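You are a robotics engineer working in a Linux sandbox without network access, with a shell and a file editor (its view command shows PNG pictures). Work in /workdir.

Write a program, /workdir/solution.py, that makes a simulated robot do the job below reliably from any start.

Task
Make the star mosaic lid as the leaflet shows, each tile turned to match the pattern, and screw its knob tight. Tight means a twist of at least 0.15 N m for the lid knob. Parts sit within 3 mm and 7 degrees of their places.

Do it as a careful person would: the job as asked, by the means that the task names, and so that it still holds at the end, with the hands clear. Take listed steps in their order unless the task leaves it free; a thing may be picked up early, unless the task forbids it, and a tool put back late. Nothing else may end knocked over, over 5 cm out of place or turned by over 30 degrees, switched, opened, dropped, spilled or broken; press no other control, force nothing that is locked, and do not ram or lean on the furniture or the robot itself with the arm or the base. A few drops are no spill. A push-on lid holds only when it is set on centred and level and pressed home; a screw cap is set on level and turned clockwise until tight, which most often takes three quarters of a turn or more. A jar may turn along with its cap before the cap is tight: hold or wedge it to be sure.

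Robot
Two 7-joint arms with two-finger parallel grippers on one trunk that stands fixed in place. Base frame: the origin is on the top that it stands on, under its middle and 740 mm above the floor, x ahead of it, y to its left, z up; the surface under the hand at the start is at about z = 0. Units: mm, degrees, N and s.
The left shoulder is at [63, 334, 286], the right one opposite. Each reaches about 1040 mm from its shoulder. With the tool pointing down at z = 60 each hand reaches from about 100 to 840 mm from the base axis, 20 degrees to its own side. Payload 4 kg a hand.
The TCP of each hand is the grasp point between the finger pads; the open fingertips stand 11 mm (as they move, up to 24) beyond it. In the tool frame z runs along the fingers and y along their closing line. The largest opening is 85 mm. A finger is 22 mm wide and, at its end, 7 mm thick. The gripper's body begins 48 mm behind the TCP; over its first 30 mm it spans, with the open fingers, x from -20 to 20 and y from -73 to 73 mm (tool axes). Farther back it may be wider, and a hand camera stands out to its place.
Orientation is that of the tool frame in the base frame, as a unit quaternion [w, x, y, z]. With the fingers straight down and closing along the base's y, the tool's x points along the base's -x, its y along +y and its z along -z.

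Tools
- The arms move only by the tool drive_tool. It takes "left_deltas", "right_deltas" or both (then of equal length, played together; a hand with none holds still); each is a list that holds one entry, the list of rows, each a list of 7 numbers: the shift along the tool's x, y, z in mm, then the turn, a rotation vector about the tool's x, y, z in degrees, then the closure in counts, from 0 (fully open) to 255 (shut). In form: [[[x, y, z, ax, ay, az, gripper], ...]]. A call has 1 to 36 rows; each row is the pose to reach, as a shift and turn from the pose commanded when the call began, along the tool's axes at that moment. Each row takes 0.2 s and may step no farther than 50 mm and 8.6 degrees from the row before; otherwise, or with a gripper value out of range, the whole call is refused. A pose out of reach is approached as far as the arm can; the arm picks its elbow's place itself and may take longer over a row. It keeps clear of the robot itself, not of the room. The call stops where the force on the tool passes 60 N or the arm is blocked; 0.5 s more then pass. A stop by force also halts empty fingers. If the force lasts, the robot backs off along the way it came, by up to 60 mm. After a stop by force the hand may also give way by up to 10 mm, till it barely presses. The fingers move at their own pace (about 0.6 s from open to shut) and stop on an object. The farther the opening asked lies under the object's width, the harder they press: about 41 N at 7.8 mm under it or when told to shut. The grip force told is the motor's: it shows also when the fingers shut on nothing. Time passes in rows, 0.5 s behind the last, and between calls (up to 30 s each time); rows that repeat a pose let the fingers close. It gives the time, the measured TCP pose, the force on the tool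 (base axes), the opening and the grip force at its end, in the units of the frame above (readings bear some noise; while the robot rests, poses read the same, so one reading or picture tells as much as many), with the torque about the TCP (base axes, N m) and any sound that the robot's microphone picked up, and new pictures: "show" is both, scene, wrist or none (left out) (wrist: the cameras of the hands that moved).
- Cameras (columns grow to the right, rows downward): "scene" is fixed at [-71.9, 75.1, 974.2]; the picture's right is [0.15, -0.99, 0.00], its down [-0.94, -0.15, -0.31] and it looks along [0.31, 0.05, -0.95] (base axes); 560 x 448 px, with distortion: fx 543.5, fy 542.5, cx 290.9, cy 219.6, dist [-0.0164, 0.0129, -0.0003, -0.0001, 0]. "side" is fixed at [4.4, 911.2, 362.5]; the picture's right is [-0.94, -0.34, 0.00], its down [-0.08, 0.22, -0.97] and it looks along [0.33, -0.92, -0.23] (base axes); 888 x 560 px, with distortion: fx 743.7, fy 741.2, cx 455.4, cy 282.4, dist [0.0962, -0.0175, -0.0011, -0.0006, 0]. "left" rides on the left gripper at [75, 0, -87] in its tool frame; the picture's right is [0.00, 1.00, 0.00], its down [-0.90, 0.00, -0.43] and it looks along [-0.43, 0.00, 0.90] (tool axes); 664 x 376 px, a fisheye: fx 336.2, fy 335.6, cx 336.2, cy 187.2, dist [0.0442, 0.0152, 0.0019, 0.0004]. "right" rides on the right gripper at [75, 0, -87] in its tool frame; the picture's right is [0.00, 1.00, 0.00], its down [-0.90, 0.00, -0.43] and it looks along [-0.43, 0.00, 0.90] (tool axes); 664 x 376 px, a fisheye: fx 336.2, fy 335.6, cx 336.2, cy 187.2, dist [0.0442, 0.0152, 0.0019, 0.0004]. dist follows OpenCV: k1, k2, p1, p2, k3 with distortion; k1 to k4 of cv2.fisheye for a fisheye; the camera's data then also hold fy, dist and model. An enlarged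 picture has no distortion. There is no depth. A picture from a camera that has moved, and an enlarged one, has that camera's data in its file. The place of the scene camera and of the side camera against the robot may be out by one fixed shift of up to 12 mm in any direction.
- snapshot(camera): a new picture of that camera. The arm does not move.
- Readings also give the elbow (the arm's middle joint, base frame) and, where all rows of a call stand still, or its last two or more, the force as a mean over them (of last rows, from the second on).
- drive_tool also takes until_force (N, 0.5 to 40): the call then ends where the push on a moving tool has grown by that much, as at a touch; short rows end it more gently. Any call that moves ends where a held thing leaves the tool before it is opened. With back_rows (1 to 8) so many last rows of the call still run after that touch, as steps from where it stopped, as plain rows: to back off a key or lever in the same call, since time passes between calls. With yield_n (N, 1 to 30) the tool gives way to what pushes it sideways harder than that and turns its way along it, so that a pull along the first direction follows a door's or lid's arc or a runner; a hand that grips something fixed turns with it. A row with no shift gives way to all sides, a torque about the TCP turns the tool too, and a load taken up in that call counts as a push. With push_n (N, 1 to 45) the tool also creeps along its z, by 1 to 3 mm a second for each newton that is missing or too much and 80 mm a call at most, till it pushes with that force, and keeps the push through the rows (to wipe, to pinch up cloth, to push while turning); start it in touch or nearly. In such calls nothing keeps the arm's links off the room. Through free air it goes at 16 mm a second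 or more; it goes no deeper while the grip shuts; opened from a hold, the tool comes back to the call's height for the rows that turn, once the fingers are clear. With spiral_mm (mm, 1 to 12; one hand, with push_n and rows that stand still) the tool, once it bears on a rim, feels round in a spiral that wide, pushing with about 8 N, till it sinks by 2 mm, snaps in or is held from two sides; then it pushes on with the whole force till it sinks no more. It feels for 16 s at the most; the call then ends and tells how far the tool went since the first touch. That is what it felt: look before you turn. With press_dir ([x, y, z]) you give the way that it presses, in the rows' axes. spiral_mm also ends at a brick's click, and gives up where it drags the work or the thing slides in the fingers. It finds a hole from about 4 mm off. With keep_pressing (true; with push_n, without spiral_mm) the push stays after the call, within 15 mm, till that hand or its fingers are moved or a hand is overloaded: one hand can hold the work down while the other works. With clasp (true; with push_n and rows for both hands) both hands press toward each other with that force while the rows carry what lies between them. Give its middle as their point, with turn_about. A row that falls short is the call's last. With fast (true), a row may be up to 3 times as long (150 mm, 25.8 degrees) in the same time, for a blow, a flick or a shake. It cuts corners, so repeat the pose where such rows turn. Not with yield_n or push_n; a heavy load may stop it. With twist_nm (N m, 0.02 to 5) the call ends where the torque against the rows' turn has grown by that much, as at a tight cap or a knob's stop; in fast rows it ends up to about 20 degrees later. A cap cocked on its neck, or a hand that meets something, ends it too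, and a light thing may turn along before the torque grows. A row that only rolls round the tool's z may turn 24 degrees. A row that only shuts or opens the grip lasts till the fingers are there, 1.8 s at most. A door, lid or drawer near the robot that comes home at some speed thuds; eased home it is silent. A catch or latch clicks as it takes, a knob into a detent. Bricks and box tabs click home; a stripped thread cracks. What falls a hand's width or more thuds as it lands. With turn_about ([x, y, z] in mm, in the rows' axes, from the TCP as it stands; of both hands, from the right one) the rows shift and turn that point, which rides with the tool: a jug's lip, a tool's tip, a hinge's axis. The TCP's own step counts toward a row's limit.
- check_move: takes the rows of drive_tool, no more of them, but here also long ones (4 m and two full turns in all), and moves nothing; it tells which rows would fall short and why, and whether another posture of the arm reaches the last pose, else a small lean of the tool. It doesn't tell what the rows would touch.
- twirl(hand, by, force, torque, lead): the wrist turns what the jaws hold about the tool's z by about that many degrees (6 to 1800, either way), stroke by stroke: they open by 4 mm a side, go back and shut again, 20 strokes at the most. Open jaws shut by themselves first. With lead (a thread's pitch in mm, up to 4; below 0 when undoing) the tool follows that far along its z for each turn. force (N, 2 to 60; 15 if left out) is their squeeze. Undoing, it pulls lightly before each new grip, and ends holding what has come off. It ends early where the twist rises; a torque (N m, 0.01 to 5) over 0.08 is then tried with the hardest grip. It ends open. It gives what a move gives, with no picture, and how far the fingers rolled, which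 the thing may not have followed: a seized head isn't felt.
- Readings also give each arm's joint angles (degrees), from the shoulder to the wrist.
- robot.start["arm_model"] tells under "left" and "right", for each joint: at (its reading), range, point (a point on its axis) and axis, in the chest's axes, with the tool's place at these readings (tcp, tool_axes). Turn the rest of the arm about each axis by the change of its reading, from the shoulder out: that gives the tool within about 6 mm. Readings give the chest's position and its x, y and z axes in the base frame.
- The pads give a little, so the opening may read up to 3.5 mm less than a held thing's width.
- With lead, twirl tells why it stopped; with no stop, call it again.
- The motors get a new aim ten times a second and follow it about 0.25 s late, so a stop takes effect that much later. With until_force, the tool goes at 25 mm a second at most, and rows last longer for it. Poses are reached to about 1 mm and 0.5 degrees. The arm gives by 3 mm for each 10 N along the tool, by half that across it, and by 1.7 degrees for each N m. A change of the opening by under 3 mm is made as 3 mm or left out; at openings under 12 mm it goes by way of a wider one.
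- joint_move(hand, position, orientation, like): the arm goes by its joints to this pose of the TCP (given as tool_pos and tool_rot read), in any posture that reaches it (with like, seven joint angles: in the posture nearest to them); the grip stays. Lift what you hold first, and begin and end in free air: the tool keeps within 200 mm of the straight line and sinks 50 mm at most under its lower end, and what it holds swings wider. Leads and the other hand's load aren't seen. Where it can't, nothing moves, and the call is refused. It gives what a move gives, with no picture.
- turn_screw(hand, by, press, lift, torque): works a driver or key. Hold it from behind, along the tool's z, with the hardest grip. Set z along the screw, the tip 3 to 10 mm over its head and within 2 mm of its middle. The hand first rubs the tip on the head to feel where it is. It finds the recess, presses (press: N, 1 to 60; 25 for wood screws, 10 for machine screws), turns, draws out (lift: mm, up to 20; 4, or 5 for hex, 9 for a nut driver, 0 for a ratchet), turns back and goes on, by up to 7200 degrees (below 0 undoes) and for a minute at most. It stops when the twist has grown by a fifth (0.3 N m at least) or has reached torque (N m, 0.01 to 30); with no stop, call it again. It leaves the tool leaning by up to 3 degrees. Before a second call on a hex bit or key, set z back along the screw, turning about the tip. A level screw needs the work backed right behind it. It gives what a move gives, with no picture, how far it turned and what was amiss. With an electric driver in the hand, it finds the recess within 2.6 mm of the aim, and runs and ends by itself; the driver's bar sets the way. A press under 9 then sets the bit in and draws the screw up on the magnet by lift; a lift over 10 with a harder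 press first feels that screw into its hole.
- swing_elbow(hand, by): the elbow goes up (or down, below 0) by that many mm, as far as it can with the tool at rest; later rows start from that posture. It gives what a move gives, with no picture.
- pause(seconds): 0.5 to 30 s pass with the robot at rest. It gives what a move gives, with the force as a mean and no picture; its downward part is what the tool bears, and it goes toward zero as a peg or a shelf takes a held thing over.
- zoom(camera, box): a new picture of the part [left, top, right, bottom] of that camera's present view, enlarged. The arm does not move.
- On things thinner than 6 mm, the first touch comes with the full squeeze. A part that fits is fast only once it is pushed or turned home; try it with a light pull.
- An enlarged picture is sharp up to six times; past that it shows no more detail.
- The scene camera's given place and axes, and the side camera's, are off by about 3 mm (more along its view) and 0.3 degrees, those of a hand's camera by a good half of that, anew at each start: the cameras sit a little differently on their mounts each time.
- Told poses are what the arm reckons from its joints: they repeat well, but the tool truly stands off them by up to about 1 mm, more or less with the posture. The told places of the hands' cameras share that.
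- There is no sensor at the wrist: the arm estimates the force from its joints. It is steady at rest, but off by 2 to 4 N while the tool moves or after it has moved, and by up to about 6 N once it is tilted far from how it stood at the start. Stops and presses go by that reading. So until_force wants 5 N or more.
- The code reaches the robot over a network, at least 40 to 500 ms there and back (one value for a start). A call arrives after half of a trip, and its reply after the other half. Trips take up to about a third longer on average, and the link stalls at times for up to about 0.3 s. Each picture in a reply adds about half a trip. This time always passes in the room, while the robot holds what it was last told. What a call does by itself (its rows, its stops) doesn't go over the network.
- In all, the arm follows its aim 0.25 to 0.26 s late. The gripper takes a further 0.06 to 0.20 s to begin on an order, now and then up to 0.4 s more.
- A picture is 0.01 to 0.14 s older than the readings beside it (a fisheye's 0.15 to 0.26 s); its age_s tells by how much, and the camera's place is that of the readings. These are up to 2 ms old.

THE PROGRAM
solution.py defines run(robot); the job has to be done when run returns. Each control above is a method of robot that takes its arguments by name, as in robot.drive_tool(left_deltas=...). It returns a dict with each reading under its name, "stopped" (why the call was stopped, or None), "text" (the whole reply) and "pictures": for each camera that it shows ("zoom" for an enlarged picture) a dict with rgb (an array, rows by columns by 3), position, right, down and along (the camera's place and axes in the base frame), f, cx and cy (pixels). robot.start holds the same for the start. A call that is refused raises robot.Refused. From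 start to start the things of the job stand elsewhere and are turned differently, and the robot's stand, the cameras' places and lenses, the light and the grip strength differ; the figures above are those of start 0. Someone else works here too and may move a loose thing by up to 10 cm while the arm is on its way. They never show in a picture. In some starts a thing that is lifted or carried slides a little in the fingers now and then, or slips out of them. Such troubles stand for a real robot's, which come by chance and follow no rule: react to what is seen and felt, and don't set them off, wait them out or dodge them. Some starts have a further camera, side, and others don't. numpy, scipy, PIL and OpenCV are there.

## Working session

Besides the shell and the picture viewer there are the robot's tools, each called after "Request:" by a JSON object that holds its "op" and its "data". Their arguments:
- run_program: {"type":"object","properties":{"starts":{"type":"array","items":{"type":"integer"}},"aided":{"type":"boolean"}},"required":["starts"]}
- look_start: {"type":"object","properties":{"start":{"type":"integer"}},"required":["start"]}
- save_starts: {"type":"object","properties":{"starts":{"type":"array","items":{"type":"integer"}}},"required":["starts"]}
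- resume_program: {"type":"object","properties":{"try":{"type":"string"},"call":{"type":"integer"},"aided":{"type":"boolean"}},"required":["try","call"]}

Start 0 reads:
clock: 0.0
left_tool_pos: [468.3, 416.5, 265.2]
left_tool_rot: [0.0, -0.001, 1.0, 0.0]
left_wrist_force: [0.0, 0.0, 0.0]
left_moment: [0.0, 0.0, 0.0]
left_gripper_width: 85.2
left_finger_force: 0.0
left_joint angles: [34.8, 28.7, 71.3, 95.5, -27.9, 76.3, -138.8]
left_elbow: [235.9, 219.9, 652.0]
right_tool_pos: [453.6, -74.7, 298.9]
right_tool_rot: [0.0, 0.0, 1.0, 0.0]
right_wrist_force: [0.0, 0.0, 0.0]
right_moment: [0.0, 0.0, 0.0]
right_gripper_width: 85.2
right_finger_force: 0.1
right_joint angles: [20.7, 23.9, -18.7, 79.0, 7.6, 78.3, 140.6]
right_elbow: [220.0, -276.0, 670.9]
chest position: [-0.3, 0.1, 285.6]
chest axes: [[1.0, 0.0004, 0.0], [-0.0004, 1.0, 0.0], [0.0, 0.0, 1.0]]
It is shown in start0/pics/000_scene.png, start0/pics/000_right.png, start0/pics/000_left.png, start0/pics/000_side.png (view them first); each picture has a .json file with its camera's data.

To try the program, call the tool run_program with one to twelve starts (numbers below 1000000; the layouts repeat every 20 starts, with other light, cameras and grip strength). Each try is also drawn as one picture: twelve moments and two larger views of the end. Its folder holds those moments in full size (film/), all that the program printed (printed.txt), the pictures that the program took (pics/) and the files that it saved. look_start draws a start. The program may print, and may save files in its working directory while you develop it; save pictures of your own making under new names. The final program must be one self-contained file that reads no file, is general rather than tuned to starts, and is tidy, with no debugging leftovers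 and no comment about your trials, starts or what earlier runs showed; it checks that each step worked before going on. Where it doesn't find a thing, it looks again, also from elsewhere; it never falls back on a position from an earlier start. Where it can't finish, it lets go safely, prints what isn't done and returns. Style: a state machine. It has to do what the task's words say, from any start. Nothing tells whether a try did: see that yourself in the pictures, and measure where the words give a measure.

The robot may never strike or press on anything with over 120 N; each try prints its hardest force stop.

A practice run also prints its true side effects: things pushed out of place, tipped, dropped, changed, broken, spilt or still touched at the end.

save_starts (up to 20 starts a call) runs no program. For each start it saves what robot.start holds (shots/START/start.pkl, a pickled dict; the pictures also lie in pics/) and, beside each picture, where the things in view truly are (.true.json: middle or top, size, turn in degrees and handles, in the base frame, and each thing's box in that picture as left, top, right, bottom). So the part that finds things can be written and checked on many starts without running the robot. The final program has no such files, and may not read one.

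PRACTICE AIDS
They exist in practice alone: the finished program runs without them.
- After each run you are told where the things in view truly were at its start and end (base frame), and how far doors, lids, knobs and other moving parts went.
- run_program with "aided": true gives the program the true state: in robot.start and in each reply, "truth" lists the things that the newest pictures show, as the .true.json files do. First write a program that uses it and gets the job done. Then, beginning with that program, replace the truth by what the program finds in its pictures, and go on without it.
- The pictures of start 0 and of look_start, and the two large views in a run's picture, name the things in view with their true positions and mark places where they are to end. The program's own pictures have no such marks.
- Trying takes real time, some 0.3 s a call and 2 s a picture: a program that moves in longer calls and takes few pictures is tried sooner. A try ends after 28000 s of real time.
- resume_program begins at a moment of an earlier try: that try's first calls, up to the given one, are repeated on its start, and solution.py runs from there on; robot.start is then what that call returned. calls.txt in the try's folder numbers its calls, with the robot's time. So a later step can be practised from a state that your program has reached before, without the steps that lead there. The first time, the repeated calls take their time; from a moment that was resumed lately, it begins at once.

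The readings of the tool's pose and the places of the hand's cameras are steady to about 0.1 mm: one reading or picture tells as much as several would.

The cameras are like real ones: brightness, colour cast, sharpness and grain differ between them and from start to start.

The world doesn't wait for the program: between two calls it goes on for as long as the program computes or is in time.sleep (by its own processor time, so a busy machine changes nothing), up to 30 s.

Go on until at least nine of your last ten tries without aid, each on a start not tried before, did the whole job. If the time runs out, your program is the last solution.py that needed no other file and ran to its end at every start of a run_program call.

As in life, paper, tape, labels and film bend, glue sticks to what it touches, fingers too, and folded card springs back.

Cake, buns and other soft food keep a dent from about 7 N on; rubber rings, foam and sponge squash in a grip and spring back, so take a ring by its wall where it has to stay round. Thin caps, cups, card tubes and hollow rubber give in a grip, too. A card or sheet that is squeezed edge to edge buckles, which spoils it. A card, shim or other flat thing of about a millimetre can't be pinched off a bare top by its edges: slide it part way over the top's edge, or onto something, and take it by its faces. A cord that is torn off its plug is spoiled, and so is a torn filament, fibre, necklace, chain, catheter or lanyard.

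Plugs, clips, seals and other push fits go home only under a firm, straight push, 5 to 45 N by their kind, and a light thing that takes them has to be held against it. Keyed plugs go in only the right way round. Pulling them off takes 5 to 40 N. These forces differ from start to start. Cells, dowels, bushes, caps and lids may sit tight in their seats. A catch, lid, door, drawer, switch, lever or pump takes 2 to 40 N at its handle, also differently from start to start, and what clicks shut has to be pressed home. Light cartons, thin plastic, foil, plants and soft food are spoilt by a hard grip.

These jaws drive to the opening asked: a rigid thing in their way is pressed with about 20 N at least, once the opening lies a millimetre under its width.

```bash
cd /workdir; ls -laR . | head -50; cat start0/pics/*.json
```

```text
.:
total 16
drwxr-xr-x  4 agent agent 4096 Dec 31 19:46 .
drwxr-xr-x 22 root  root  4096 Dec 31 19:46 ..
drwxr-xr-x  2 agent agent 4096 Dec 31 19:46 pics
drwxr-xr-x  3 agent agent 4096 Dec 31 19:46 start0

./pics:
total 8
drwxr-xr-x 2 agent agent 4096 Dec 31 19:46 .
drwxr-xr-x 4 agent agent 4096 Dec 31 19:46 ..

./start0:
total 12
drwxr-xr-x 3 agent agent 4096 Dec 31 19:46 .
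drwxr-xr-x 4 agent agent 4096 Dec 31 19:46 ..
drwxr-xr-x 2 agent agent 4096 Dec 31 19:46 pics

./start0/pics:
total 1756
drwxr-xr-x 2 agent agent   4096 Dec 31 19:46 .
drwxr-xr-x 3 agent agent   4096 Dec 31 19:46 ..
-rw-r--r-- 1 agent agent    267 Jan  1  1970 000_left.json
-rw-r--r-- 1 agent agent 382205 Jan  1  1970 000_left.png
-rw-r--r-- 1 agent agent    268 Jan  1  1970 000_right.json
-rw-r--r-- 1 agent agent 301590 Jan  1  1970 000_right.png
-rw-r--r-- 1 agent agent    273 Jan  1  1970 000_scene.json
-rw-r--r-- 1 agent agent 401445 Jan  1  1970 000_scene.png
-rw-r--r-- 1 agent agent    273 Jan  1  1970 000_side.json
-rw-r--r-- 1 agent agent 678068 Jan  1  1970 000_side.png
{"position": [392.9, 417.1, 352.9], "right": [-0.0011, 1.0, -0.0023], "down": [0.903, 0.0019, 0.4296], "along": [0.4296, -0.0017, -0.903], "f": 336.2, "cx": 336.2, "cy": 187.2, "fy": 335.6, "dist": [0.0442, 0.0152, 0.0019, 0.0004], "model": "fisheye", "age_s": 0.203}{"position": [378.9, -74.8, 386.2], "right": [0.0003, 1.0, -0.0022], "down": [0.9026, 0.0007, 0.4306], "along": [0.4306, -0.0022, -0.9026], "f": 336.2, "cx": 336.2, "cy": 187.2, "fy": 335.6, "dist": [0.0442, 0.0152, 0.0019, 0.0004], "model": "fisheye", "age_s": 0.227}{"position": [-71.9, 75.1, 974.2], "right": [0.153, -0.9882, 0.0], "down": [-0.9385, -0.1453, -0.3132], "along": [0.3095, 0.0479, -0.9497], "f": 543.5, "cx": 290.9, "cy": 219.6, "fy": 542.5, "dist": [-0.0164, 0.0129, -0.0003, -0.0001, 0], "model": "radial", "age_s": 0.104}{"position": [4.4, 911.2, 362.5], "right": [-0.9415, -0.3371, 0.0], "down": [-0.0774, 0.216, -0.9733], "along": [0.3281, -0.9163, -0.2295], "f": 743.7, "cx": 455.4, "cy": 282.4, "fy": 741.2, "dist": [0.0962, -0.0175, -0.0011, -0.0006, 0], "model": "radial", "age_s": 0.116}
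```

View /workdir/start0/pics/000_scene.png

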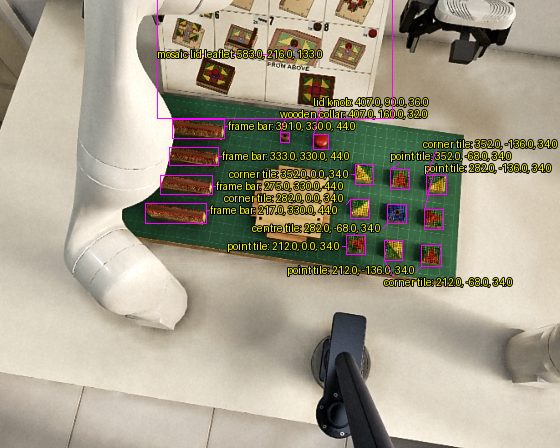

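View /workdir/start0/pics/000_right.png

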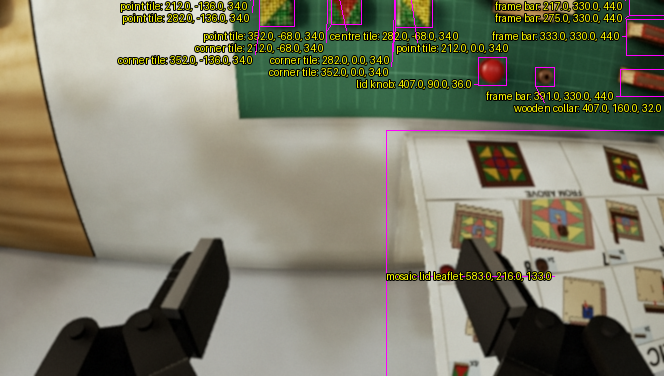

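View /workdir/start0/pics/000_left.png

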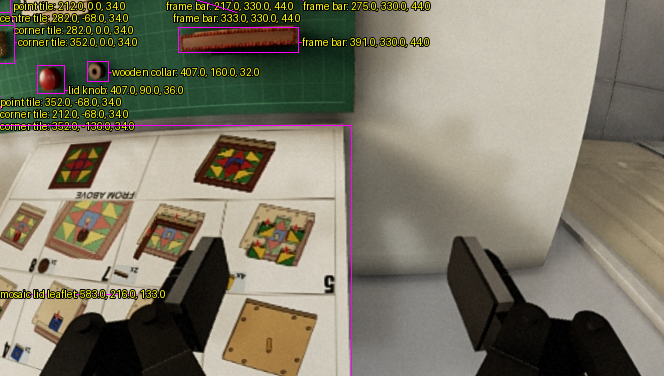

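View /workdir/start0/pics/000_side.png

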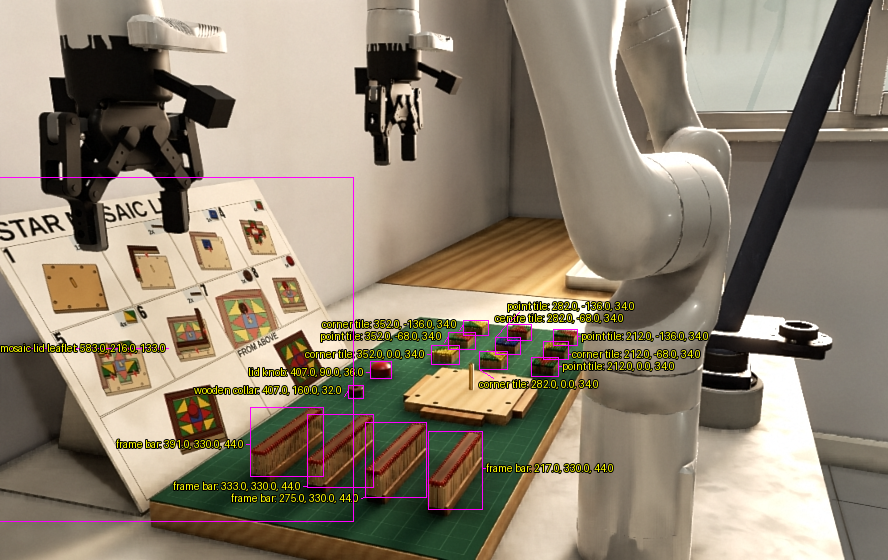

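Request:
{"op": "save_starts", "data": {"starts": [0,1,2,3,4,5,6,7,8,9,10,11,12,13,14,15,16,17,18,19]}}

```text
shots/0: start.pkl, pics/000_scene.true.json, pics/000_right.true.json, pics/000_left.true.json, pics/000_side.true.json
shots/1: start.pkl, pics/000_scene.true.json, pics/000_right.true.json, pics/000_left.true.json, pics/000_side.true.json
shots/2: start.pkl, pics/000_scene.true.json, pics/000_right.true.json, pics/000_left.true.json, pics/000_side.true.json
shots/3: start.pkl, pics/000_scene.true.json, pics/000_right.true.json, pics/000_left.true.json, pics/000_side.true.json
shots/4: start.pkl, pics/000_scene.true.json, pics/000_right.true.json, pics/000_left.true.json, pics/000_side.true.json
shots/5: start.pkl, pics/000_scene.true.json, pics/000_right.true.json, pics/000_left.true.json, pics/000_side.true.json
shots/6: start.pkl, pics/000_scene.true.json, pics/000_right.true.json, pics/000_left.true.json, pics/000_side.true.json
shots/7: start.pkl, pics/000_scene.true.json, pics/000_right.true.json, pics/000_left.true.json, pics/000_side.true.json
shots/8: start.pkl, pics/000_scene.true.json, pics/000_right.true.json, pics/000_left.true.json, pics/000_side.true.json
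shots/9: start.pkl, pics/000_scene.true.json, pics/000_right.true.json, pics/000_left.true.json, pics/000_side.true.json
shots/10: start.pkl, pics/000_scene.true.json, pics/000_right.true.json, pics/000_left.true.json, pics/000_side.true.json
shots/11: start.pkl, pics/000_scene.true.json, pics/000_right.true.json, pics/000_left.true.json, pics/000_side.true.json
shots/12: start.pkl, pics/000_scene.true.json, pics/000_right.true.json, pics/000_left.true.json, pics/000_side.true.json
shots/13: start.pkl, pics/000_scene.true.json, pics/000_right.true.json, pics/000_left.true.json, pics/000_side.true.json
shots/14: start.pkl, pics/000_scene.true.json, pics/000_right.true.json, pics/000_left.true.json, pics/000_side.true.json
shots/15: start.pkl, pics/000_scene.true.json, pics/000_right.true.json, pics/000_left.true.json, pics/000_side.true.json
shots/16: start.pkl, pics/000_scene.true.json, pics/000_right.true.json, pics/000_left.true.json, pics/000_side.true.json
shots/17: start.pkl, pics/000_scene.true.json, pics/000_right.true.json, pics/000_left.true.json, pics/000_side.true.json
shots/18: start.pkl, pics/000_scene.true.json, pics/000_right.true.json, pics/000_left.true.json, pics/000_side.true.json
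shots/19: start.pkl, pics/000_scene.true.json, pics/000_right.true.json, pics/000_left.true.json, pics/000_side.true.json
```

```bash
cd /workdir; nproc; free -g; python3 -c "import cv2, numpy, scipy, sys; print(cv2.__version__, numpy.__version__, scipy.__version__, sys.version)"; pip list 2>/dev/null | head -50
```

```text
2
               total        used        free      shared  buff/cache   available
Mem:               3           0           3           0           0           3
Swap:              0           0           0
4.12.0 2.3.5 1.16.1 3.13.15 (main, Aug  5 2026, 12:25:43) [GCC 15.3.0]
```

```bash
cd /workdir; ls -R shots/0; cat shots/0/pics/000_scene.true.json; echo; python3 -c "
import pickle
d=pickle.load(open('shots/0/start.pkl','rb'))
for k,v in d.items():
    if k=='pictures':
        for c,p in v.items(): print(c,{a:(b if a!='rgb' else b.shape) for a,b in p.items()})
    else: print(k,repr(v))
"
```

```text
shots/0:
pics
start.pkl

shots/0/pics:
000_left.json
000_left.png
000_left.true.json
000_right.json
000_right.png
000_right.true.json
000_scene.json
000_scene.png
000_scene.true.json
000_side.json
000_side.png
000_side.true.json
{"time_s": 0.0, "things": [{"name": "frame bar", "centre": [217.0, 330.0, 44.0], "size": [105.0, 14.0, 32.0], "yaw": -90.0, "tilt": 0, "foot_top_z": [28.0, 60.0], "box": [145, 203, 206, 223]}, {"name": "frame bar", "centre": [275.0, 330.0, 44.0], "size": [105.0, 14.0, 32.0], "yaw": -90.0, "tilt": 0, "foot_top_z": [28.0, 60.0], "box": [160, 175, 212, 194]}, {"name": "frame bar", "centre": [333.0, 330.0, 44.0], "size": [105.0, 14.0, 32.0], "yaw": -90.0, "tilt": 0, "foot_top_z": [28.0, 60.0], "box": [169, 147, 218, 165]}, {"name": "frame bar", "centre": [391.0, 330.0, 44.0], "size": [105.0, 14.0, 32.0], "yaw": -90.0, "tilt":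 0, "foot_top_z": [28.0, 60.0], "box": [172, 119, 224, 138]}, {"name": "centre tile", "centre": [282.0, -68.0, 34.0], "size": [30.0, 30.0, 14.0], "yaw": -90.0, "tilt": 0, "foot_top_z": [27.0, 41.0], "box": [387, 204, 406, 223]}, {"name": "point tile", "centre": [212.0, 0.0, 34.0], "size": [30.0, 30.0, 14.0], "yaw": 0.0, "tilt": 0, "foot_top_z": [27.0, 41.0], "box": [346, 235, 365, 254]}, {"name": "point tile", "centre": [212.0, -136.0, 34.0], "size": [30.0, 30.0, 14.0], "yaw": -90.0, "tilt": 0, "foot_top_z": [27.0, 41.0], "box": [421, 245, 441, 266]}, {"name": "point tile", "centre": [282.0, -136.0, 34.0], "size": [30.0, 30.0, 14.0], "yaw": -180.0, "tilt": 0, "foot_top_z": [27.0, 41.0], "box": [424, 209, 443, 229]}, {"name": "point tile", "centre": [352.0, -68.0, 34.0], "size": [30.0, 30.0, 14.0], "yaw": -90.0, "tilt": 0, "foot_top_z": [27.0, 41.0], "box": [390, 169, 409, 189]}, {"name": "corner tile", "centre": [212.0, -68.0, 34.0], "size": [30.0, 30.0, 14.0], "yaw": 90.0, "tilt": 0, "foot_top_z": [27.0, 41.0], "box": [384, 240, 402, 260]}, {"name": "corner tile", "centre": [282.0, 0.0, 34.0], "size": [30.0, 30.0, 14.0], "yaw": 0.0, "tilt": 0, "foot_top_z": [27.0, 41.0], "box": [350, 199, 369, 218]}, {"name": "corner tile", "centre": [352.0, 0.0, 34.0], "size": [30.0, 30.0, 14.0], "yaw": -90.0, "tilt": 0, "foot_top_z": [27.0, 41.0], "box": [355, 164, 373, 184]}, {"name": "corner tile", "centre": [352.0, -136.0, 34.0], "size": [30.0, 30.0, 14.0], "yaw": 0.0, "tilt": 0, "foot_top_z": [27.0, 41.0], "box": [426, 175, 446, 194]}, {"name": "wooden collar", "centre": [407.0, 160.0, 32.0], "size": [18.0, 17.0, 10.0], "yaw": -90.0, "tilt": 0, "foot_top_z": [27.0, 37.0], "box": [280, 132, 289, 142]}, {"name": "lid knob", "centre": [407.0, 90.0, 36.0], "size": [26.0, 26.0, 18.0],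 "yaw": -90.0, "tilt": 0, "foot_top_z": [27.0, 45.0], "box": [313, 134, 328, 149]}, {"name": "mosaic lid leaflet", "centre": [583.0, 216.0, 133.0], "size": [420.0, 193.0, 265.0], "yaw": -89.0, "tilt": 0, "foot_top_z": [0.0, 265.0], "box": [157, -14, 392, 118]}]}
stopped None
text 'clock: 0.0\nleft_tool_pos: [468.3, 416.5, 265.2]\nleft_tool_rot: [0.0, -0.001, 1.0, 0.0]\nleft_wrist_force: [0.0, 0.0, 0.0]\nleft_moment: [0.0, 0.0, 0.0]\nleft_gripper_width: 85.2\nleft_finger_force: 0.0\nleft_joint angles: [34.8, 28.7, 71.3, 95.5, -27.9, 76.3, -138.8]\nleft_elbow: [235.9, 219.9, 652.0]\nright_tool_pos: [453.6, -74.7, 298.9]\nright_tool_rot: [0.0, 0.0, 1.0, 0.0]\nright_wrist_force: [0.0, 0.0, 0.0]\nright_moment: [0.0, 0.0, 0.0]\nright_gripper_width: 85.2\nright_finger_force: 0.1\nright_joint angles: [20.7, 23.9, -18.7, 79.0, 7.6, 78.3, 140.6]\nright_elbow: [220.0, -276.0, 670.9]\nchest position: [-0.3, 0.1, 285.6]\nchest axes: [[1.0, 0.0004, 0.0], [-0.0004, 1.0, 0.0], [0.0, 0.0, 1.0]]'
clock 0.0
left_tool_pos [468.3, 416.5, 265.2]
left_tool_rot [0.0, -0.001, 1.0, 0.0]
left_wrist_force [0.0, 0.0, 0.0]
left_moment [0.0, 0.0, 0.0]
left_gripper_width 85.2
left_finger_force 0.0
left_joint angles [34.8, 28.7, 71.3, 95.5, -27.9, 76.3, -138.8]
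left_elbow [235.9, 219.9, 652.0]
right_tool_pos [453.6, -74.7, 298.9]
right_tool_rot [0.0, 0.0, 1.0, 0.0]
right_wrist_force [0.0, 0.0, 0.0]
right_moment [0.0, 0.0, 0.0]
right_gripper_width 85.2
right_finger_force 0.1
right_joint angles [20.7, 23.9, -18.7, 79.0, 7.6, 78.3, 140.6]
right_elbow [220.0, -276.0, 670.9]
chest position [-0.3, 0.1, 285.6]
chest axes [[1.0, 0.0004, 0.0], [-0.0004, 1.0, 0.0], [0.0, 0.0, 1.0]]
scene {'position': array([-71.9,  75.1, 974.2]), 'right': array([ 0.153 , -0.9882,  0.    ]), 'down': array([-0.9385, -0.1453, -0.3132]), 'along': array([ 0.3095,  0.0479, -0.9497]), 'f': 543.5, 'cx': 290.9, 'cy': 219.6, 'fy': 542.5, 'dist': array([-0.0164,  0.0129, -0.0003, -0.0001,  0.    ]), 'model': 'radial', 'age_s': 0.104, 'rgb': (448, 560, 3)}
right {'position': array([378.9, -74.8, 386.2]), 'right': array([ 3.0e-04,  1.0e+00, -2.2e-03]), 'down': array([9.026e-01, 7.000e-04, 4.306e-01]), 'along': array([ 0.4306, -0.0022, -0.9026]), 'f': 336.2, 'cx': 336.2, 'cy': 187.2, 'fy': 335.6, 'dist': array([0.0442, 0.0152, 0.0019, 0.0004]), 'model': 'fisheye', 'age_s': 0.227, 'rgb': (376, 664, 3)}
left {'position': array([392.9, 417.1, 352.9]), 'right': array([-0.0011,  1.    , -0.0023]), 'down': array([0.903 , 0.0019, 0.4296]), 'along': array([ 0.4296, -0.0017, -0.903 ]), 'f': 336.2, 'cx': 336.2, 'cy': 187.2, 'fy': 335.6, 'dist': array([0.0442, 0.0152, 0.0019, 0.0004]), 'model': 'fisheye', 'age_s': 0.203, 'rgb': (376, 664, 3)}
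side {'position': array([  4.4, 911.2, 362.5]), 'right': array([-0.9415, -0.3371,  0.    ]), 'down': array([-0.0774,  0.216 , -0.9733]), 'along': array([ 0.3281, -0.9163, -0.2295]), 'f': 743.7, 'cx': 455.4, 'cy': 282.4, 'fy': 741.2, 'dist': array([ 0.0962, -0.0175, -0.0011, -0.0006,  0.    ]), 'model': 'radial', 'age_s': 0.116, 'rgb': (560, 888, 3)}
arm_model {'left': {'at': [34.78, 28.68, 71.35, 95.49, -27.89, 76.34, -138.78], 'range': [[-175.0, 175.0], [-126.0, 126.0], [-175.0, 175.0], [2.0, 145.0], [-175.0, 175.0], [-117.0, 117.0], [-175.0, 175.0]], 'point': [[60.0, 330.0, -128.3], [63.1, 334.4, 0.0], [149.6, 282.0, 184.6], [235.8, 219.7, 366.3], [391.0, 348.8, 314.0], [468.5, 416.6, 289.0], [468.5, 416.4, 121.5]], 'axis': [[0.0, 0.0, -1.0], [0.5704, 0.8213, 0.0], [0.3942, -0.2738, 0.8773], [-0.5003, 0.7368, 0.4548], [0.7297, 0.6415, -0.2367], [-0.6602, 0.7511, 0.0003], [-0.0007, -0.0001, -1.0]], 'slides': [False, False, False, False, False, False, False], 'tcp': [468.4, 416.4, -20.5], 'tool_axes': [[-1.0, -0.0017, 0.0007], [-0.0017, 1.0, -0.0001], [-0.0007, -0.0001, -1.0]]}, 'right': {'at': [20.72, 23.93, -18.65, 78.98, 7.62, 78.3, 140.59], 'range': [[-175.0, 175.0], [-126.0, 126.0], [-175.0, 175.0], [2.0, 145.0], [-175.0, 175.0], [-117.0, 117.0], [-175.0, 175.0]], 'point': [[60.0, -330.0, -128.3], [61.9, -335.0, 0.0], [144.0, -310.8, 192.3], [219.9, -275.6, 385.5], [373.7, -141.0, 344.1], [453.7, -75.0, 322.6], [453.7, -74.8, 155.1]], 'axis': [[0.0, 0.0, 1.0], [-0.3539, 0.9353, 0.0], [-0.3794, -0.1435, -0.914], [-0.6087, 0.7827, 0.1297], [-0.7565, -0.6219, 0.2026], [-0.6351, 0.7725, -0.0001], [-0.0003, -0.0001, 1.0]], 'slides': [False, False, False, False, False, False, False], 'tcp': [453.7, -74.8, 13.1], 'tool_axes': [[-1.0, -0.0003, -0.0003], [-0.0003, 1.0, 0.0001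], [0.0003, 0.0001, -1.0]]}}
```

```bash
cd /workdir; cat > sumtruth.py <<'E'
import json,glob,pickle,sys
for s in range(20):
    th={}
    for f in glob.glob(f'shots/{s}/pics/*.true.json'):
        for t in json.load(open(f))['things']:
            th[(t['name'],tuple(t['centre']))]=t
    d=pickle.load(open(f'shots/{s}/start.pkl','rb'))
    print('==',s,list(d['pictures']),d['left_tool_pos'],d['right_tool_pos'],d['pictures']['scene']['position'], d['chest position'], d['arm_model']['left']['point'][0])
    g={}
    for k,t in sorted(th.items()):
        g.setdefault(k[0],[]).append('(%d,%d,%d|%d)'%(*t['centre'],t['yaw']))
    for k,v in g.items(): print('  ',k,' '.join(v))
E
python3 sumtruth.py
```

```text
== 0 ['scene', 'right', 'left', 'side'] [468.3, 416.5, 265.2] [453.6, -74.7, 298.9] [-71.9  75.1 974.2] [-0.3, 0.1, 285.6] [60.0, 330.0, -128.3]
   centre tile (282,-68,34|-90)
   corner tile (212,-68,34|90) (282,0,34|0) (352,-136,34|0) (352,0,34|-90)
   frame bar (217,330,44|-90) (275,330,44|-90) (333,330,44|-90) (391,330,44|-90)
   lid knob (407,90,36|-90)
   mosaic lid leaflet (583,216,133|-89)
   point tile (212,-136,34|-90) (212,0,34|0) (282,-136,34|-180) (352,-68,34|-90)
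   wooden collar (407,160,32|-90)
== 1 ['scene', 'right', 'left', 'side'] [357.1, 117.9, 372.9] [473.9, -266.3, 279.7] [-51.2 -50.2 973.3] [0.1, -0.1, 285.9] [60.0, 330.0, -128.3]
   centre tile (282,-168,34|-90)
   corner tile (212,-168,34|90) (282,-100,34|0) (352,-236,34|0) (352,-100,34|-90)
   frame bar (217,230,44|-90) (275,230,44|-90) (333,230,44|-90) (391,230,44|-90)
   lid blank (272,25,50|-90)
   lid knob (407,-10,36|-90)
   point tile (212,-236,34|-90) (212,-100,34|0) (282,-236,34|-180) (352,-168,34|-90)
   wooden collar (407,60,32|-90)
== 2 ['scene', 'right', 'left', 'side'] [448.7, 99.2, 291.5] [454.3, -297.9, 336.3] [-52.8 -51.5 977.3] [-0.0, 0.2, 285.9] [60.0, 330.0, -128.3]
   centre tile (282,-218,34|-90)
   corner tile (212,-218,34|90) (282,-150,34|0) (352,-286,34|0) (352,-150,34|-90)
   frame bar (217,180,44|-90) (275,180,44|-90) (333,180,44|-90) (391,180,44|-90)
   lid knob (407,-60,36|-90)
   mosaic lid leaflet (594,-11,133|-88)
   point tile (212,-286,34|-90) (212,-150,34|0) (282,-286,34|-180) (352,-218,34|-90)
   wooden collar (407,10,32|-90)
== 3 ['scene', 'right', 'left', 'side'] [439.7, 134.6, 279.4] [465.9, -281.2, 290.7] [ -8.7 -11.4 989.3] [0.1, 0.0, 285.9] [60.0, 330.0, -128.3]
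   centre tile (282,-168,34|-90)
   corner tile (212,-168,34|90) (282,-100,34|0) (352,-236,34|0) (352,-100,34|-90)
   frame bar (217,230,44|-90) (275,230,44|-90) (333,230,44|-90) (391,230,44|-90)
   lid knob (407,-10,36|-90)
   mosaic lid leaflet (592,4,133|-90)
   point tile (212,-236,34|-90) (212,-100,34|0) (282,-236,34|-180) (352,-168,34|-90)
   wooden collar (407,60,32|-90)
== 4 ['scene', 'right', 'left', 'side'] [361.3, 103.1, 350.6] [456.5, -295.1, 358.6] [  58.5 -190.8  964.2] [-0.0, -0.1, 285.9] [60.0, 330.0, -128.3]
   centre tile (332,-168,34|-90)
   corner tile (262,-168,34|90) (332,-100,34|0) (402,-236,34|0) (402,-100,34|-90)
   frame bar (267,230,44|-90) (325,230,44|-90) (383,230,44|-90) (441,230,44|-90)
   lid blank (322,25,50|-90)
   lid knob (457,-10,36|-90)
   point tile (262,-236,34|-90) (262,-100,34|0) (332,-236,34|-180) (402,-168,34|-90)
   wooden collar (457,60,32|-90)
== 5 ['scene', 'right', 'left', 'side'] [354.7, 125.1, 370.9] [484.2, -247.0, 316.1] [  2.4  37.5 973.4] [0.1, 0.1, 286.0] [60.0, 330.0, -128.3]
   centre tile (332,-168,34|-90)
   corner tile (262,-168,34|90) (332,-100,34|0) (402,-236,34|0) (402,-100,34|-90)
   frame bar (267,230,44|-90) (325,230,44|-90) (383,230,44|-90) (441,230,44|-90)
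   lid blank (322,25,50|-90)
   lid knob (457,-10,36|-90)
   point tile (262,-236,34|-90) (262,-100,34|0) (332,-236,34|-180) (402,-168,34|-90)
   wooden collar (457,60,32|-90)
== 6 ['scene', 'right', 'left', 'side'] [443.2, 123.4, 296.6] [496.1, -222.7, 297.0] [  66.   -28.4 1004.3] [-0.3, -0.0, 285.7] [60.0, 330.0, -128.3]
   centre tile (282,-168,34|-90)
   corner tile (212,-168,34|90) (282,-100,34|0) (352,-236,34|0) (352,-100,34|-90)
   frame bar (217,230,44|-90) (275,230,44|-90) (333,230,44|-90) (391,230,44|-90)
   lid knob (407,-10,36|-90)
   mosaic lid leaflet (598,-5,133|-90)
   point tile (212,-236,34|-90) (212,-100,34|0) (282,-236,34|-180) (352,-168,34|-90)
   wooden collar (407,60,32|-90)
== 7 ['scene', 'right', 'left', 'side'] [440.7, 130.9, 271.1] [483.4, -248.6, 285.7] [  57.1 -113.3  997.4] [0.1, 0.2, 285.8] [60.0, 330.0, -128.3]
   centre tile (282,-168,34|-90)
   corner tile (212,-168,34|90) (282,-100,34|0) (352,-236,34|0) (352,-100,34|-90)
   frame bar (217,230,44|-90) (275,230,44|-90) (333,230,44|-90) (391,230,44|-90)
   lid knob (407,-10,36|-90)
   mosaic lid leaflet (583,25,133|-89)
   point tile (212,-236,34|-90) (212,-100,34|0) (282,-236,34|-180) (352,-168,34|-90)
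   wooden collar (407,60,32|-90)
== 8 ['scene', 'right', 'left', 'side'] [431.4, 159.1, 313.1] [422.6, -179.8, 364.6] [  9.7  25.5 984.1] [0.0, 0.1, 285.8] [60.0, 330.0, -128.3]
   centre tile (282,-168,34|-90)
   corner tile (212,-168,34|90) (282,-100,34|0) (352,-236,34|0) (352,-100,34|-90)
   frame bar (217,230,44|-90) (275,230,44|-90) (333,230,44|-90) (391,230,44|-90)
   lid knob (407,-10,36|-90)
   mosaic lid leaflet (591,14,133|-92)
   point tile (212,-236,34|-90) (212,-100,34|0) (282,-236,34|-180) (352,-168,34|-90)
   wooden collar (407,60,32|-90)
== 9 ['scene', 'right', 'left', 'side'] [535.1, 94.4, 278.1] [414.2, -352.4, 277.3] [ 444.2   40.3 1000.6] [0.1, 0.1, 285.9] [60.0, 330.0, -128.3]
   centre tile (282,-218,34|-90)
   corner tile (212,-218,34|90) (282,-150,34|0) (352,-286,34|0) (352,-150,34|-90)
   frame bar (217,180,44|-90) (275,180,44|-90) (333,180,44|-90) (391,180,44|-90)
   lid knob (407,-60,36|-90)
   mosaic lid leaflet (585,-39,133|-91)
   point tile (212,-286,34|-90) (212,-150,34|0) (282,-286,34|-180) (352,-218,34|-90)
   wooden collar (407,10,32|-90)
== 10 ['scene', 'right', 'left', 'side'] [483.4, 247.5, 304.4] [443.8, -119.5, 275.3] [-100.     5.6  788.8] [0.0, 0.1, 285.7] [60.0, 330.0, -128.3]
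   centre tile (282,-118,34|-90)
   corner tile (212,-118,34|90) (282,-50,34|0) (352,-186,34|0) (352,-50,34|-90)
   frame bar (217,280,44|-90) (275,280,44|-90) (333,280,44|-90) (391,280,44|-90)
   lid knob (407,40,36|-90)
   mosaic lid leaflet (600,131,133|-90)
   point tile (212,-186,34|-90) (212,-50,34|0) (282,-186,34|180) (352,-118,34|-90)
   wooden collar (407,110,32|-90)
== 11 ['scene', 'right', 'left', 'side'] [430.0, 163.4, 310.3] [397.7, -231.3, 359.5] [ 6.000e-01 -7.060e+01  9.765e+02] [0.0, 0.0, 285.9] [60.0, 330.0, -128.3]
   centre tile (282,-168,34|-90)
   corner tile (212,-168,34|90) (282,-100,34|0) (352,-236,34|0) (352,-100,34|-90)
   frame bar (217,230,44|-90) (275,230,44|-90) (333,230,44|-90) (391,230,44|-90)
   lid knob (407,-10,36|-90)
   mosaic lid leaflet (592,49,133|-93)
   point tile (212,-236,34|-90) (212,-100,34|0) (282,-236,34|-180) (352,-168,34|-90)
   wooden collar (407,60,32|-90)
== 12 ['scene', 'right', 'left', 'side'] [513.5, 296.5, 314.6] [445.0, -113.3, 322.3] [ 173.5  105.8 1011.7] [0.1, 0.0, 285.8] [60.0, 330.0, -128.3]
   centre tile (332,-118,34|-90)
   corner tile (262,-118,34|90) (332,-50,34|0) (402,-186,34|0) (402,-50,34|-90)
   frame bar (267,280,44|-90) (325,280,44|-90) (383,280,44|-90) (441,280,44|-90)
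   lid knob (457,40,36|-90)
   mosaic lid leaflet (644,81,133|-91)
   point tile (262,-186,34|-90) (262,-50,34|0) (332,-186,34|-180) (402,-118,34|-90)
   wooden collar (457,110,32|-90)
== 13 ['scene', 'right', 'left', 'side'] [442.0, 126.5, 277.2] [486.0, -243.6, 324.1] [  21.1  -86.6 1000.3] [0.1, -0.2, 286.0] [60.0, 330.0, -128.3]
   centre tile (282,-168,34|-90)
   corner tile (212,-168,34|90) (282,-100,34|0) (352,-236,34|0) (352,-100,34|-90)
   frame bar (217,230,44|-90) (275,230,44|-90) (333,230,44|-90) (391,230,44|-90)
   lid knob (407,-10,36|-90)
   mosaic lid leaflet (584,93,133|-91)
   point tile (212,-236,34|-90) (212,-100,34|0) (282,-236,34|-180) (352,-168,34|-90)
   wooden collar (407,60,32|-90)
== 14 ['scene', 'right', 'left', 'side'] [427.3, 169.9, 372.1] [491.6, -233.3, 323.2] [  19.9 -176.5  976.7] [-0.2, 0.1, 285.8] [60.0, 330.0, -128.3]
   centre tile (282,-168,34|-90)
   corner tile (212,-168,34|90) (282,-100,34|0) (352,-236,34|0) (352,-100,34|-90)
   frame bar (217,230,44|-90) (275,230,44|-90) (333,230,44|-90) (391,230,44|-90)
   lid knob (407,-10,36|-90)
   mosaic lid leaflet (587,49,133|-92)
   point tile (212,-236,34|-90) (212,-100,34|0) (282,-236,34|-180) (352,-168,34|-90)
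   wooden collar (407,60,32|-90)
== 15 ['scene', 'right', 'left', 'side'] [460.0, 289.4, 308.3] [367.5, -80.0, 347.9] [  47.2   72.  1000.5] [-0.1, 0.2, 285.8] [60.0, 330.0, -128.3]
   centre tile (282,-118,34|-90)
   corner tile (212,-118,34|90) (282,-50,34|0) (352,-186,34|0) (352,-50,34|-90)
   frame bar (217,280,44|-90) (275,280,44|-90) (333,280,44|-90) (391,280,44|-90)
   lid knob (407,40,36|-90)
   mosaic lid leaflet (597,117,133|-90)
   point tile (212,-186,34|-90) (212,-50,34|0) (282,-186,34|-180) (352,-118,34|-90)
   wooden collar (407,110,32|-90)
== 16 ['scene', 'right', 'left', 'side'] [364.7, 91.9, 344.0] [437.9, -322.4, 278.4] [  70.5 -128.1  978.4] [0.0, -0.0, 285.8] [60.0, 330.0, -128.3]
   centre tile (332,-218,34|-90)
   corner tile (262,-218,34|90) (332,-150,34|0) (402,-286,34|0) (402,-150,34|-90)
   frame bar (267,180,44|-90) (325,180,44|-90) (383,180,44|-90) (441,180,44|-90)
   lid blank (322,-25,50|-90)
   lid knob (457,-60,36|-90)
   point tile (262,-286,34|-90) (262,-150,34|0) (332,-286,34|-180) (402,-218,34|-90)
   wooden collar (457,10,32|-90)
== 17 ['scene', 'right', 'left', 'side'] [361.0, 105.1, 348.0] [460.9, -287.1, 312.3] [ -92.7 -353.5 1281.4] [0.2, 0.1, 285.9] [60.0, 330.0, -128.3]
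   centre tile (282,-168,34|-90)
   corner tile (212,-168,34|90) (282,-100,34|0) (352,-236,34|0) (352,-100,34|-90)
   frame bar (217,230,44|-90) (275,230,44|-90) (333,230,44|-90) (391,230,44|-90)
   lid blank (272,25,50|-90)
   lid knob (407,-10,36|-90)
   point tile (212,-236,34|-90) (212,-100,34|0) (282,-236,34|-180) (352,-168,34|-90)
   wooden collar (407,60,32|-90)
== 18 ['scene', 'right', 'left', 'side'] [457.3, 46.8, 368.5] [353.3, -293.5, 348.1] [  79.1 -209.3  973.5] [0.0, 0.0, 285.8] [60.0, 330.0, -128.3]
   centre tile (332,-218,34|-90)
   corner tile (262,-218,34|90) (332,-150,34|0) (402,-286,34|0) (402,-150,34|-90)
   frame bar (267,180,44|-90) (325,180,44|-90) (383,180,44|-90) (441,180,44|-90)
   lid knob (457,-60,36|-90)
   mosaic lid leaflet (640,-62,133|-91)
   point tile (262,-286,34|-90) (262,-150,34|0) (332,-286,34|180) (402,-218,34|-90)
   wooden collar (457,10,32|-90)
== 19 ['scene', 'right', 'left', 'side'] [423.5, 177.2, 267.8] [482.7, -249.7, 275.8] [ 54.4 -22.4 998.3] [-0.0, -0.1, 285.8] [60.0, 330.0, -128.3]
   centre tile (282,-168,34|-90)
   corner tile (212,-168,34|90) (282,-100,34|0) (352,-236,34|0) (352,-100,34|-90)
   frame bar (217,230,44|-90) (275,230,44|-90) (333,230,44|-90) (391,230,44|-90)
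   lid knob (407,-10,36|-90)
   mosaic lid leaflet (594,39,133|-92)
   point tile (212,-236,34|-90) (212,-100,34|0) (282,-236,34|-180) (352,-168,34|-90)
   wooden collar (407,60,32|-90)
```

```bash
cd /workdir; python3 -c "
import cv2,numpy as np
ims=[cv2.imread(f'shots/{s}/pics/000_scene.png') for s in range(20)]
print([i.shape for i in ims])
ims=[cv2.resize(i,(560,448)) for i in ims]
for k in range(2):
  m=np.vstack([np.hstack(ims[k*10+r*4:k*10+r*4+4]+[np.zeros((448,560,3),np.uint8)]*0) if r<2 else np.hstack(ims[k*10+8:k*10+10]+[np.zeros((448,560,3),np.uint8)]*2) for r in range(3)])
  cv2.imwrite(f'pics/scenes{k}.png',m)
"
```

```text
[(448, 560, 3), (448, 560, 3), (448, 560, 3), (448, 560, 3), (448, 560, 3), (448, 560, 3), (448, 560, 3), (448, 560, 3), (448, 560, 3), (448, 560, 3), (448, 560, 3), (448, 560, 3), (448, 560, 3), (448, 560, 3), (448, 560, 3), (448, 560, 3), (448, 560, 3), (448, 560, 3), (448, 560, 3), (448, 560, 3)]
```

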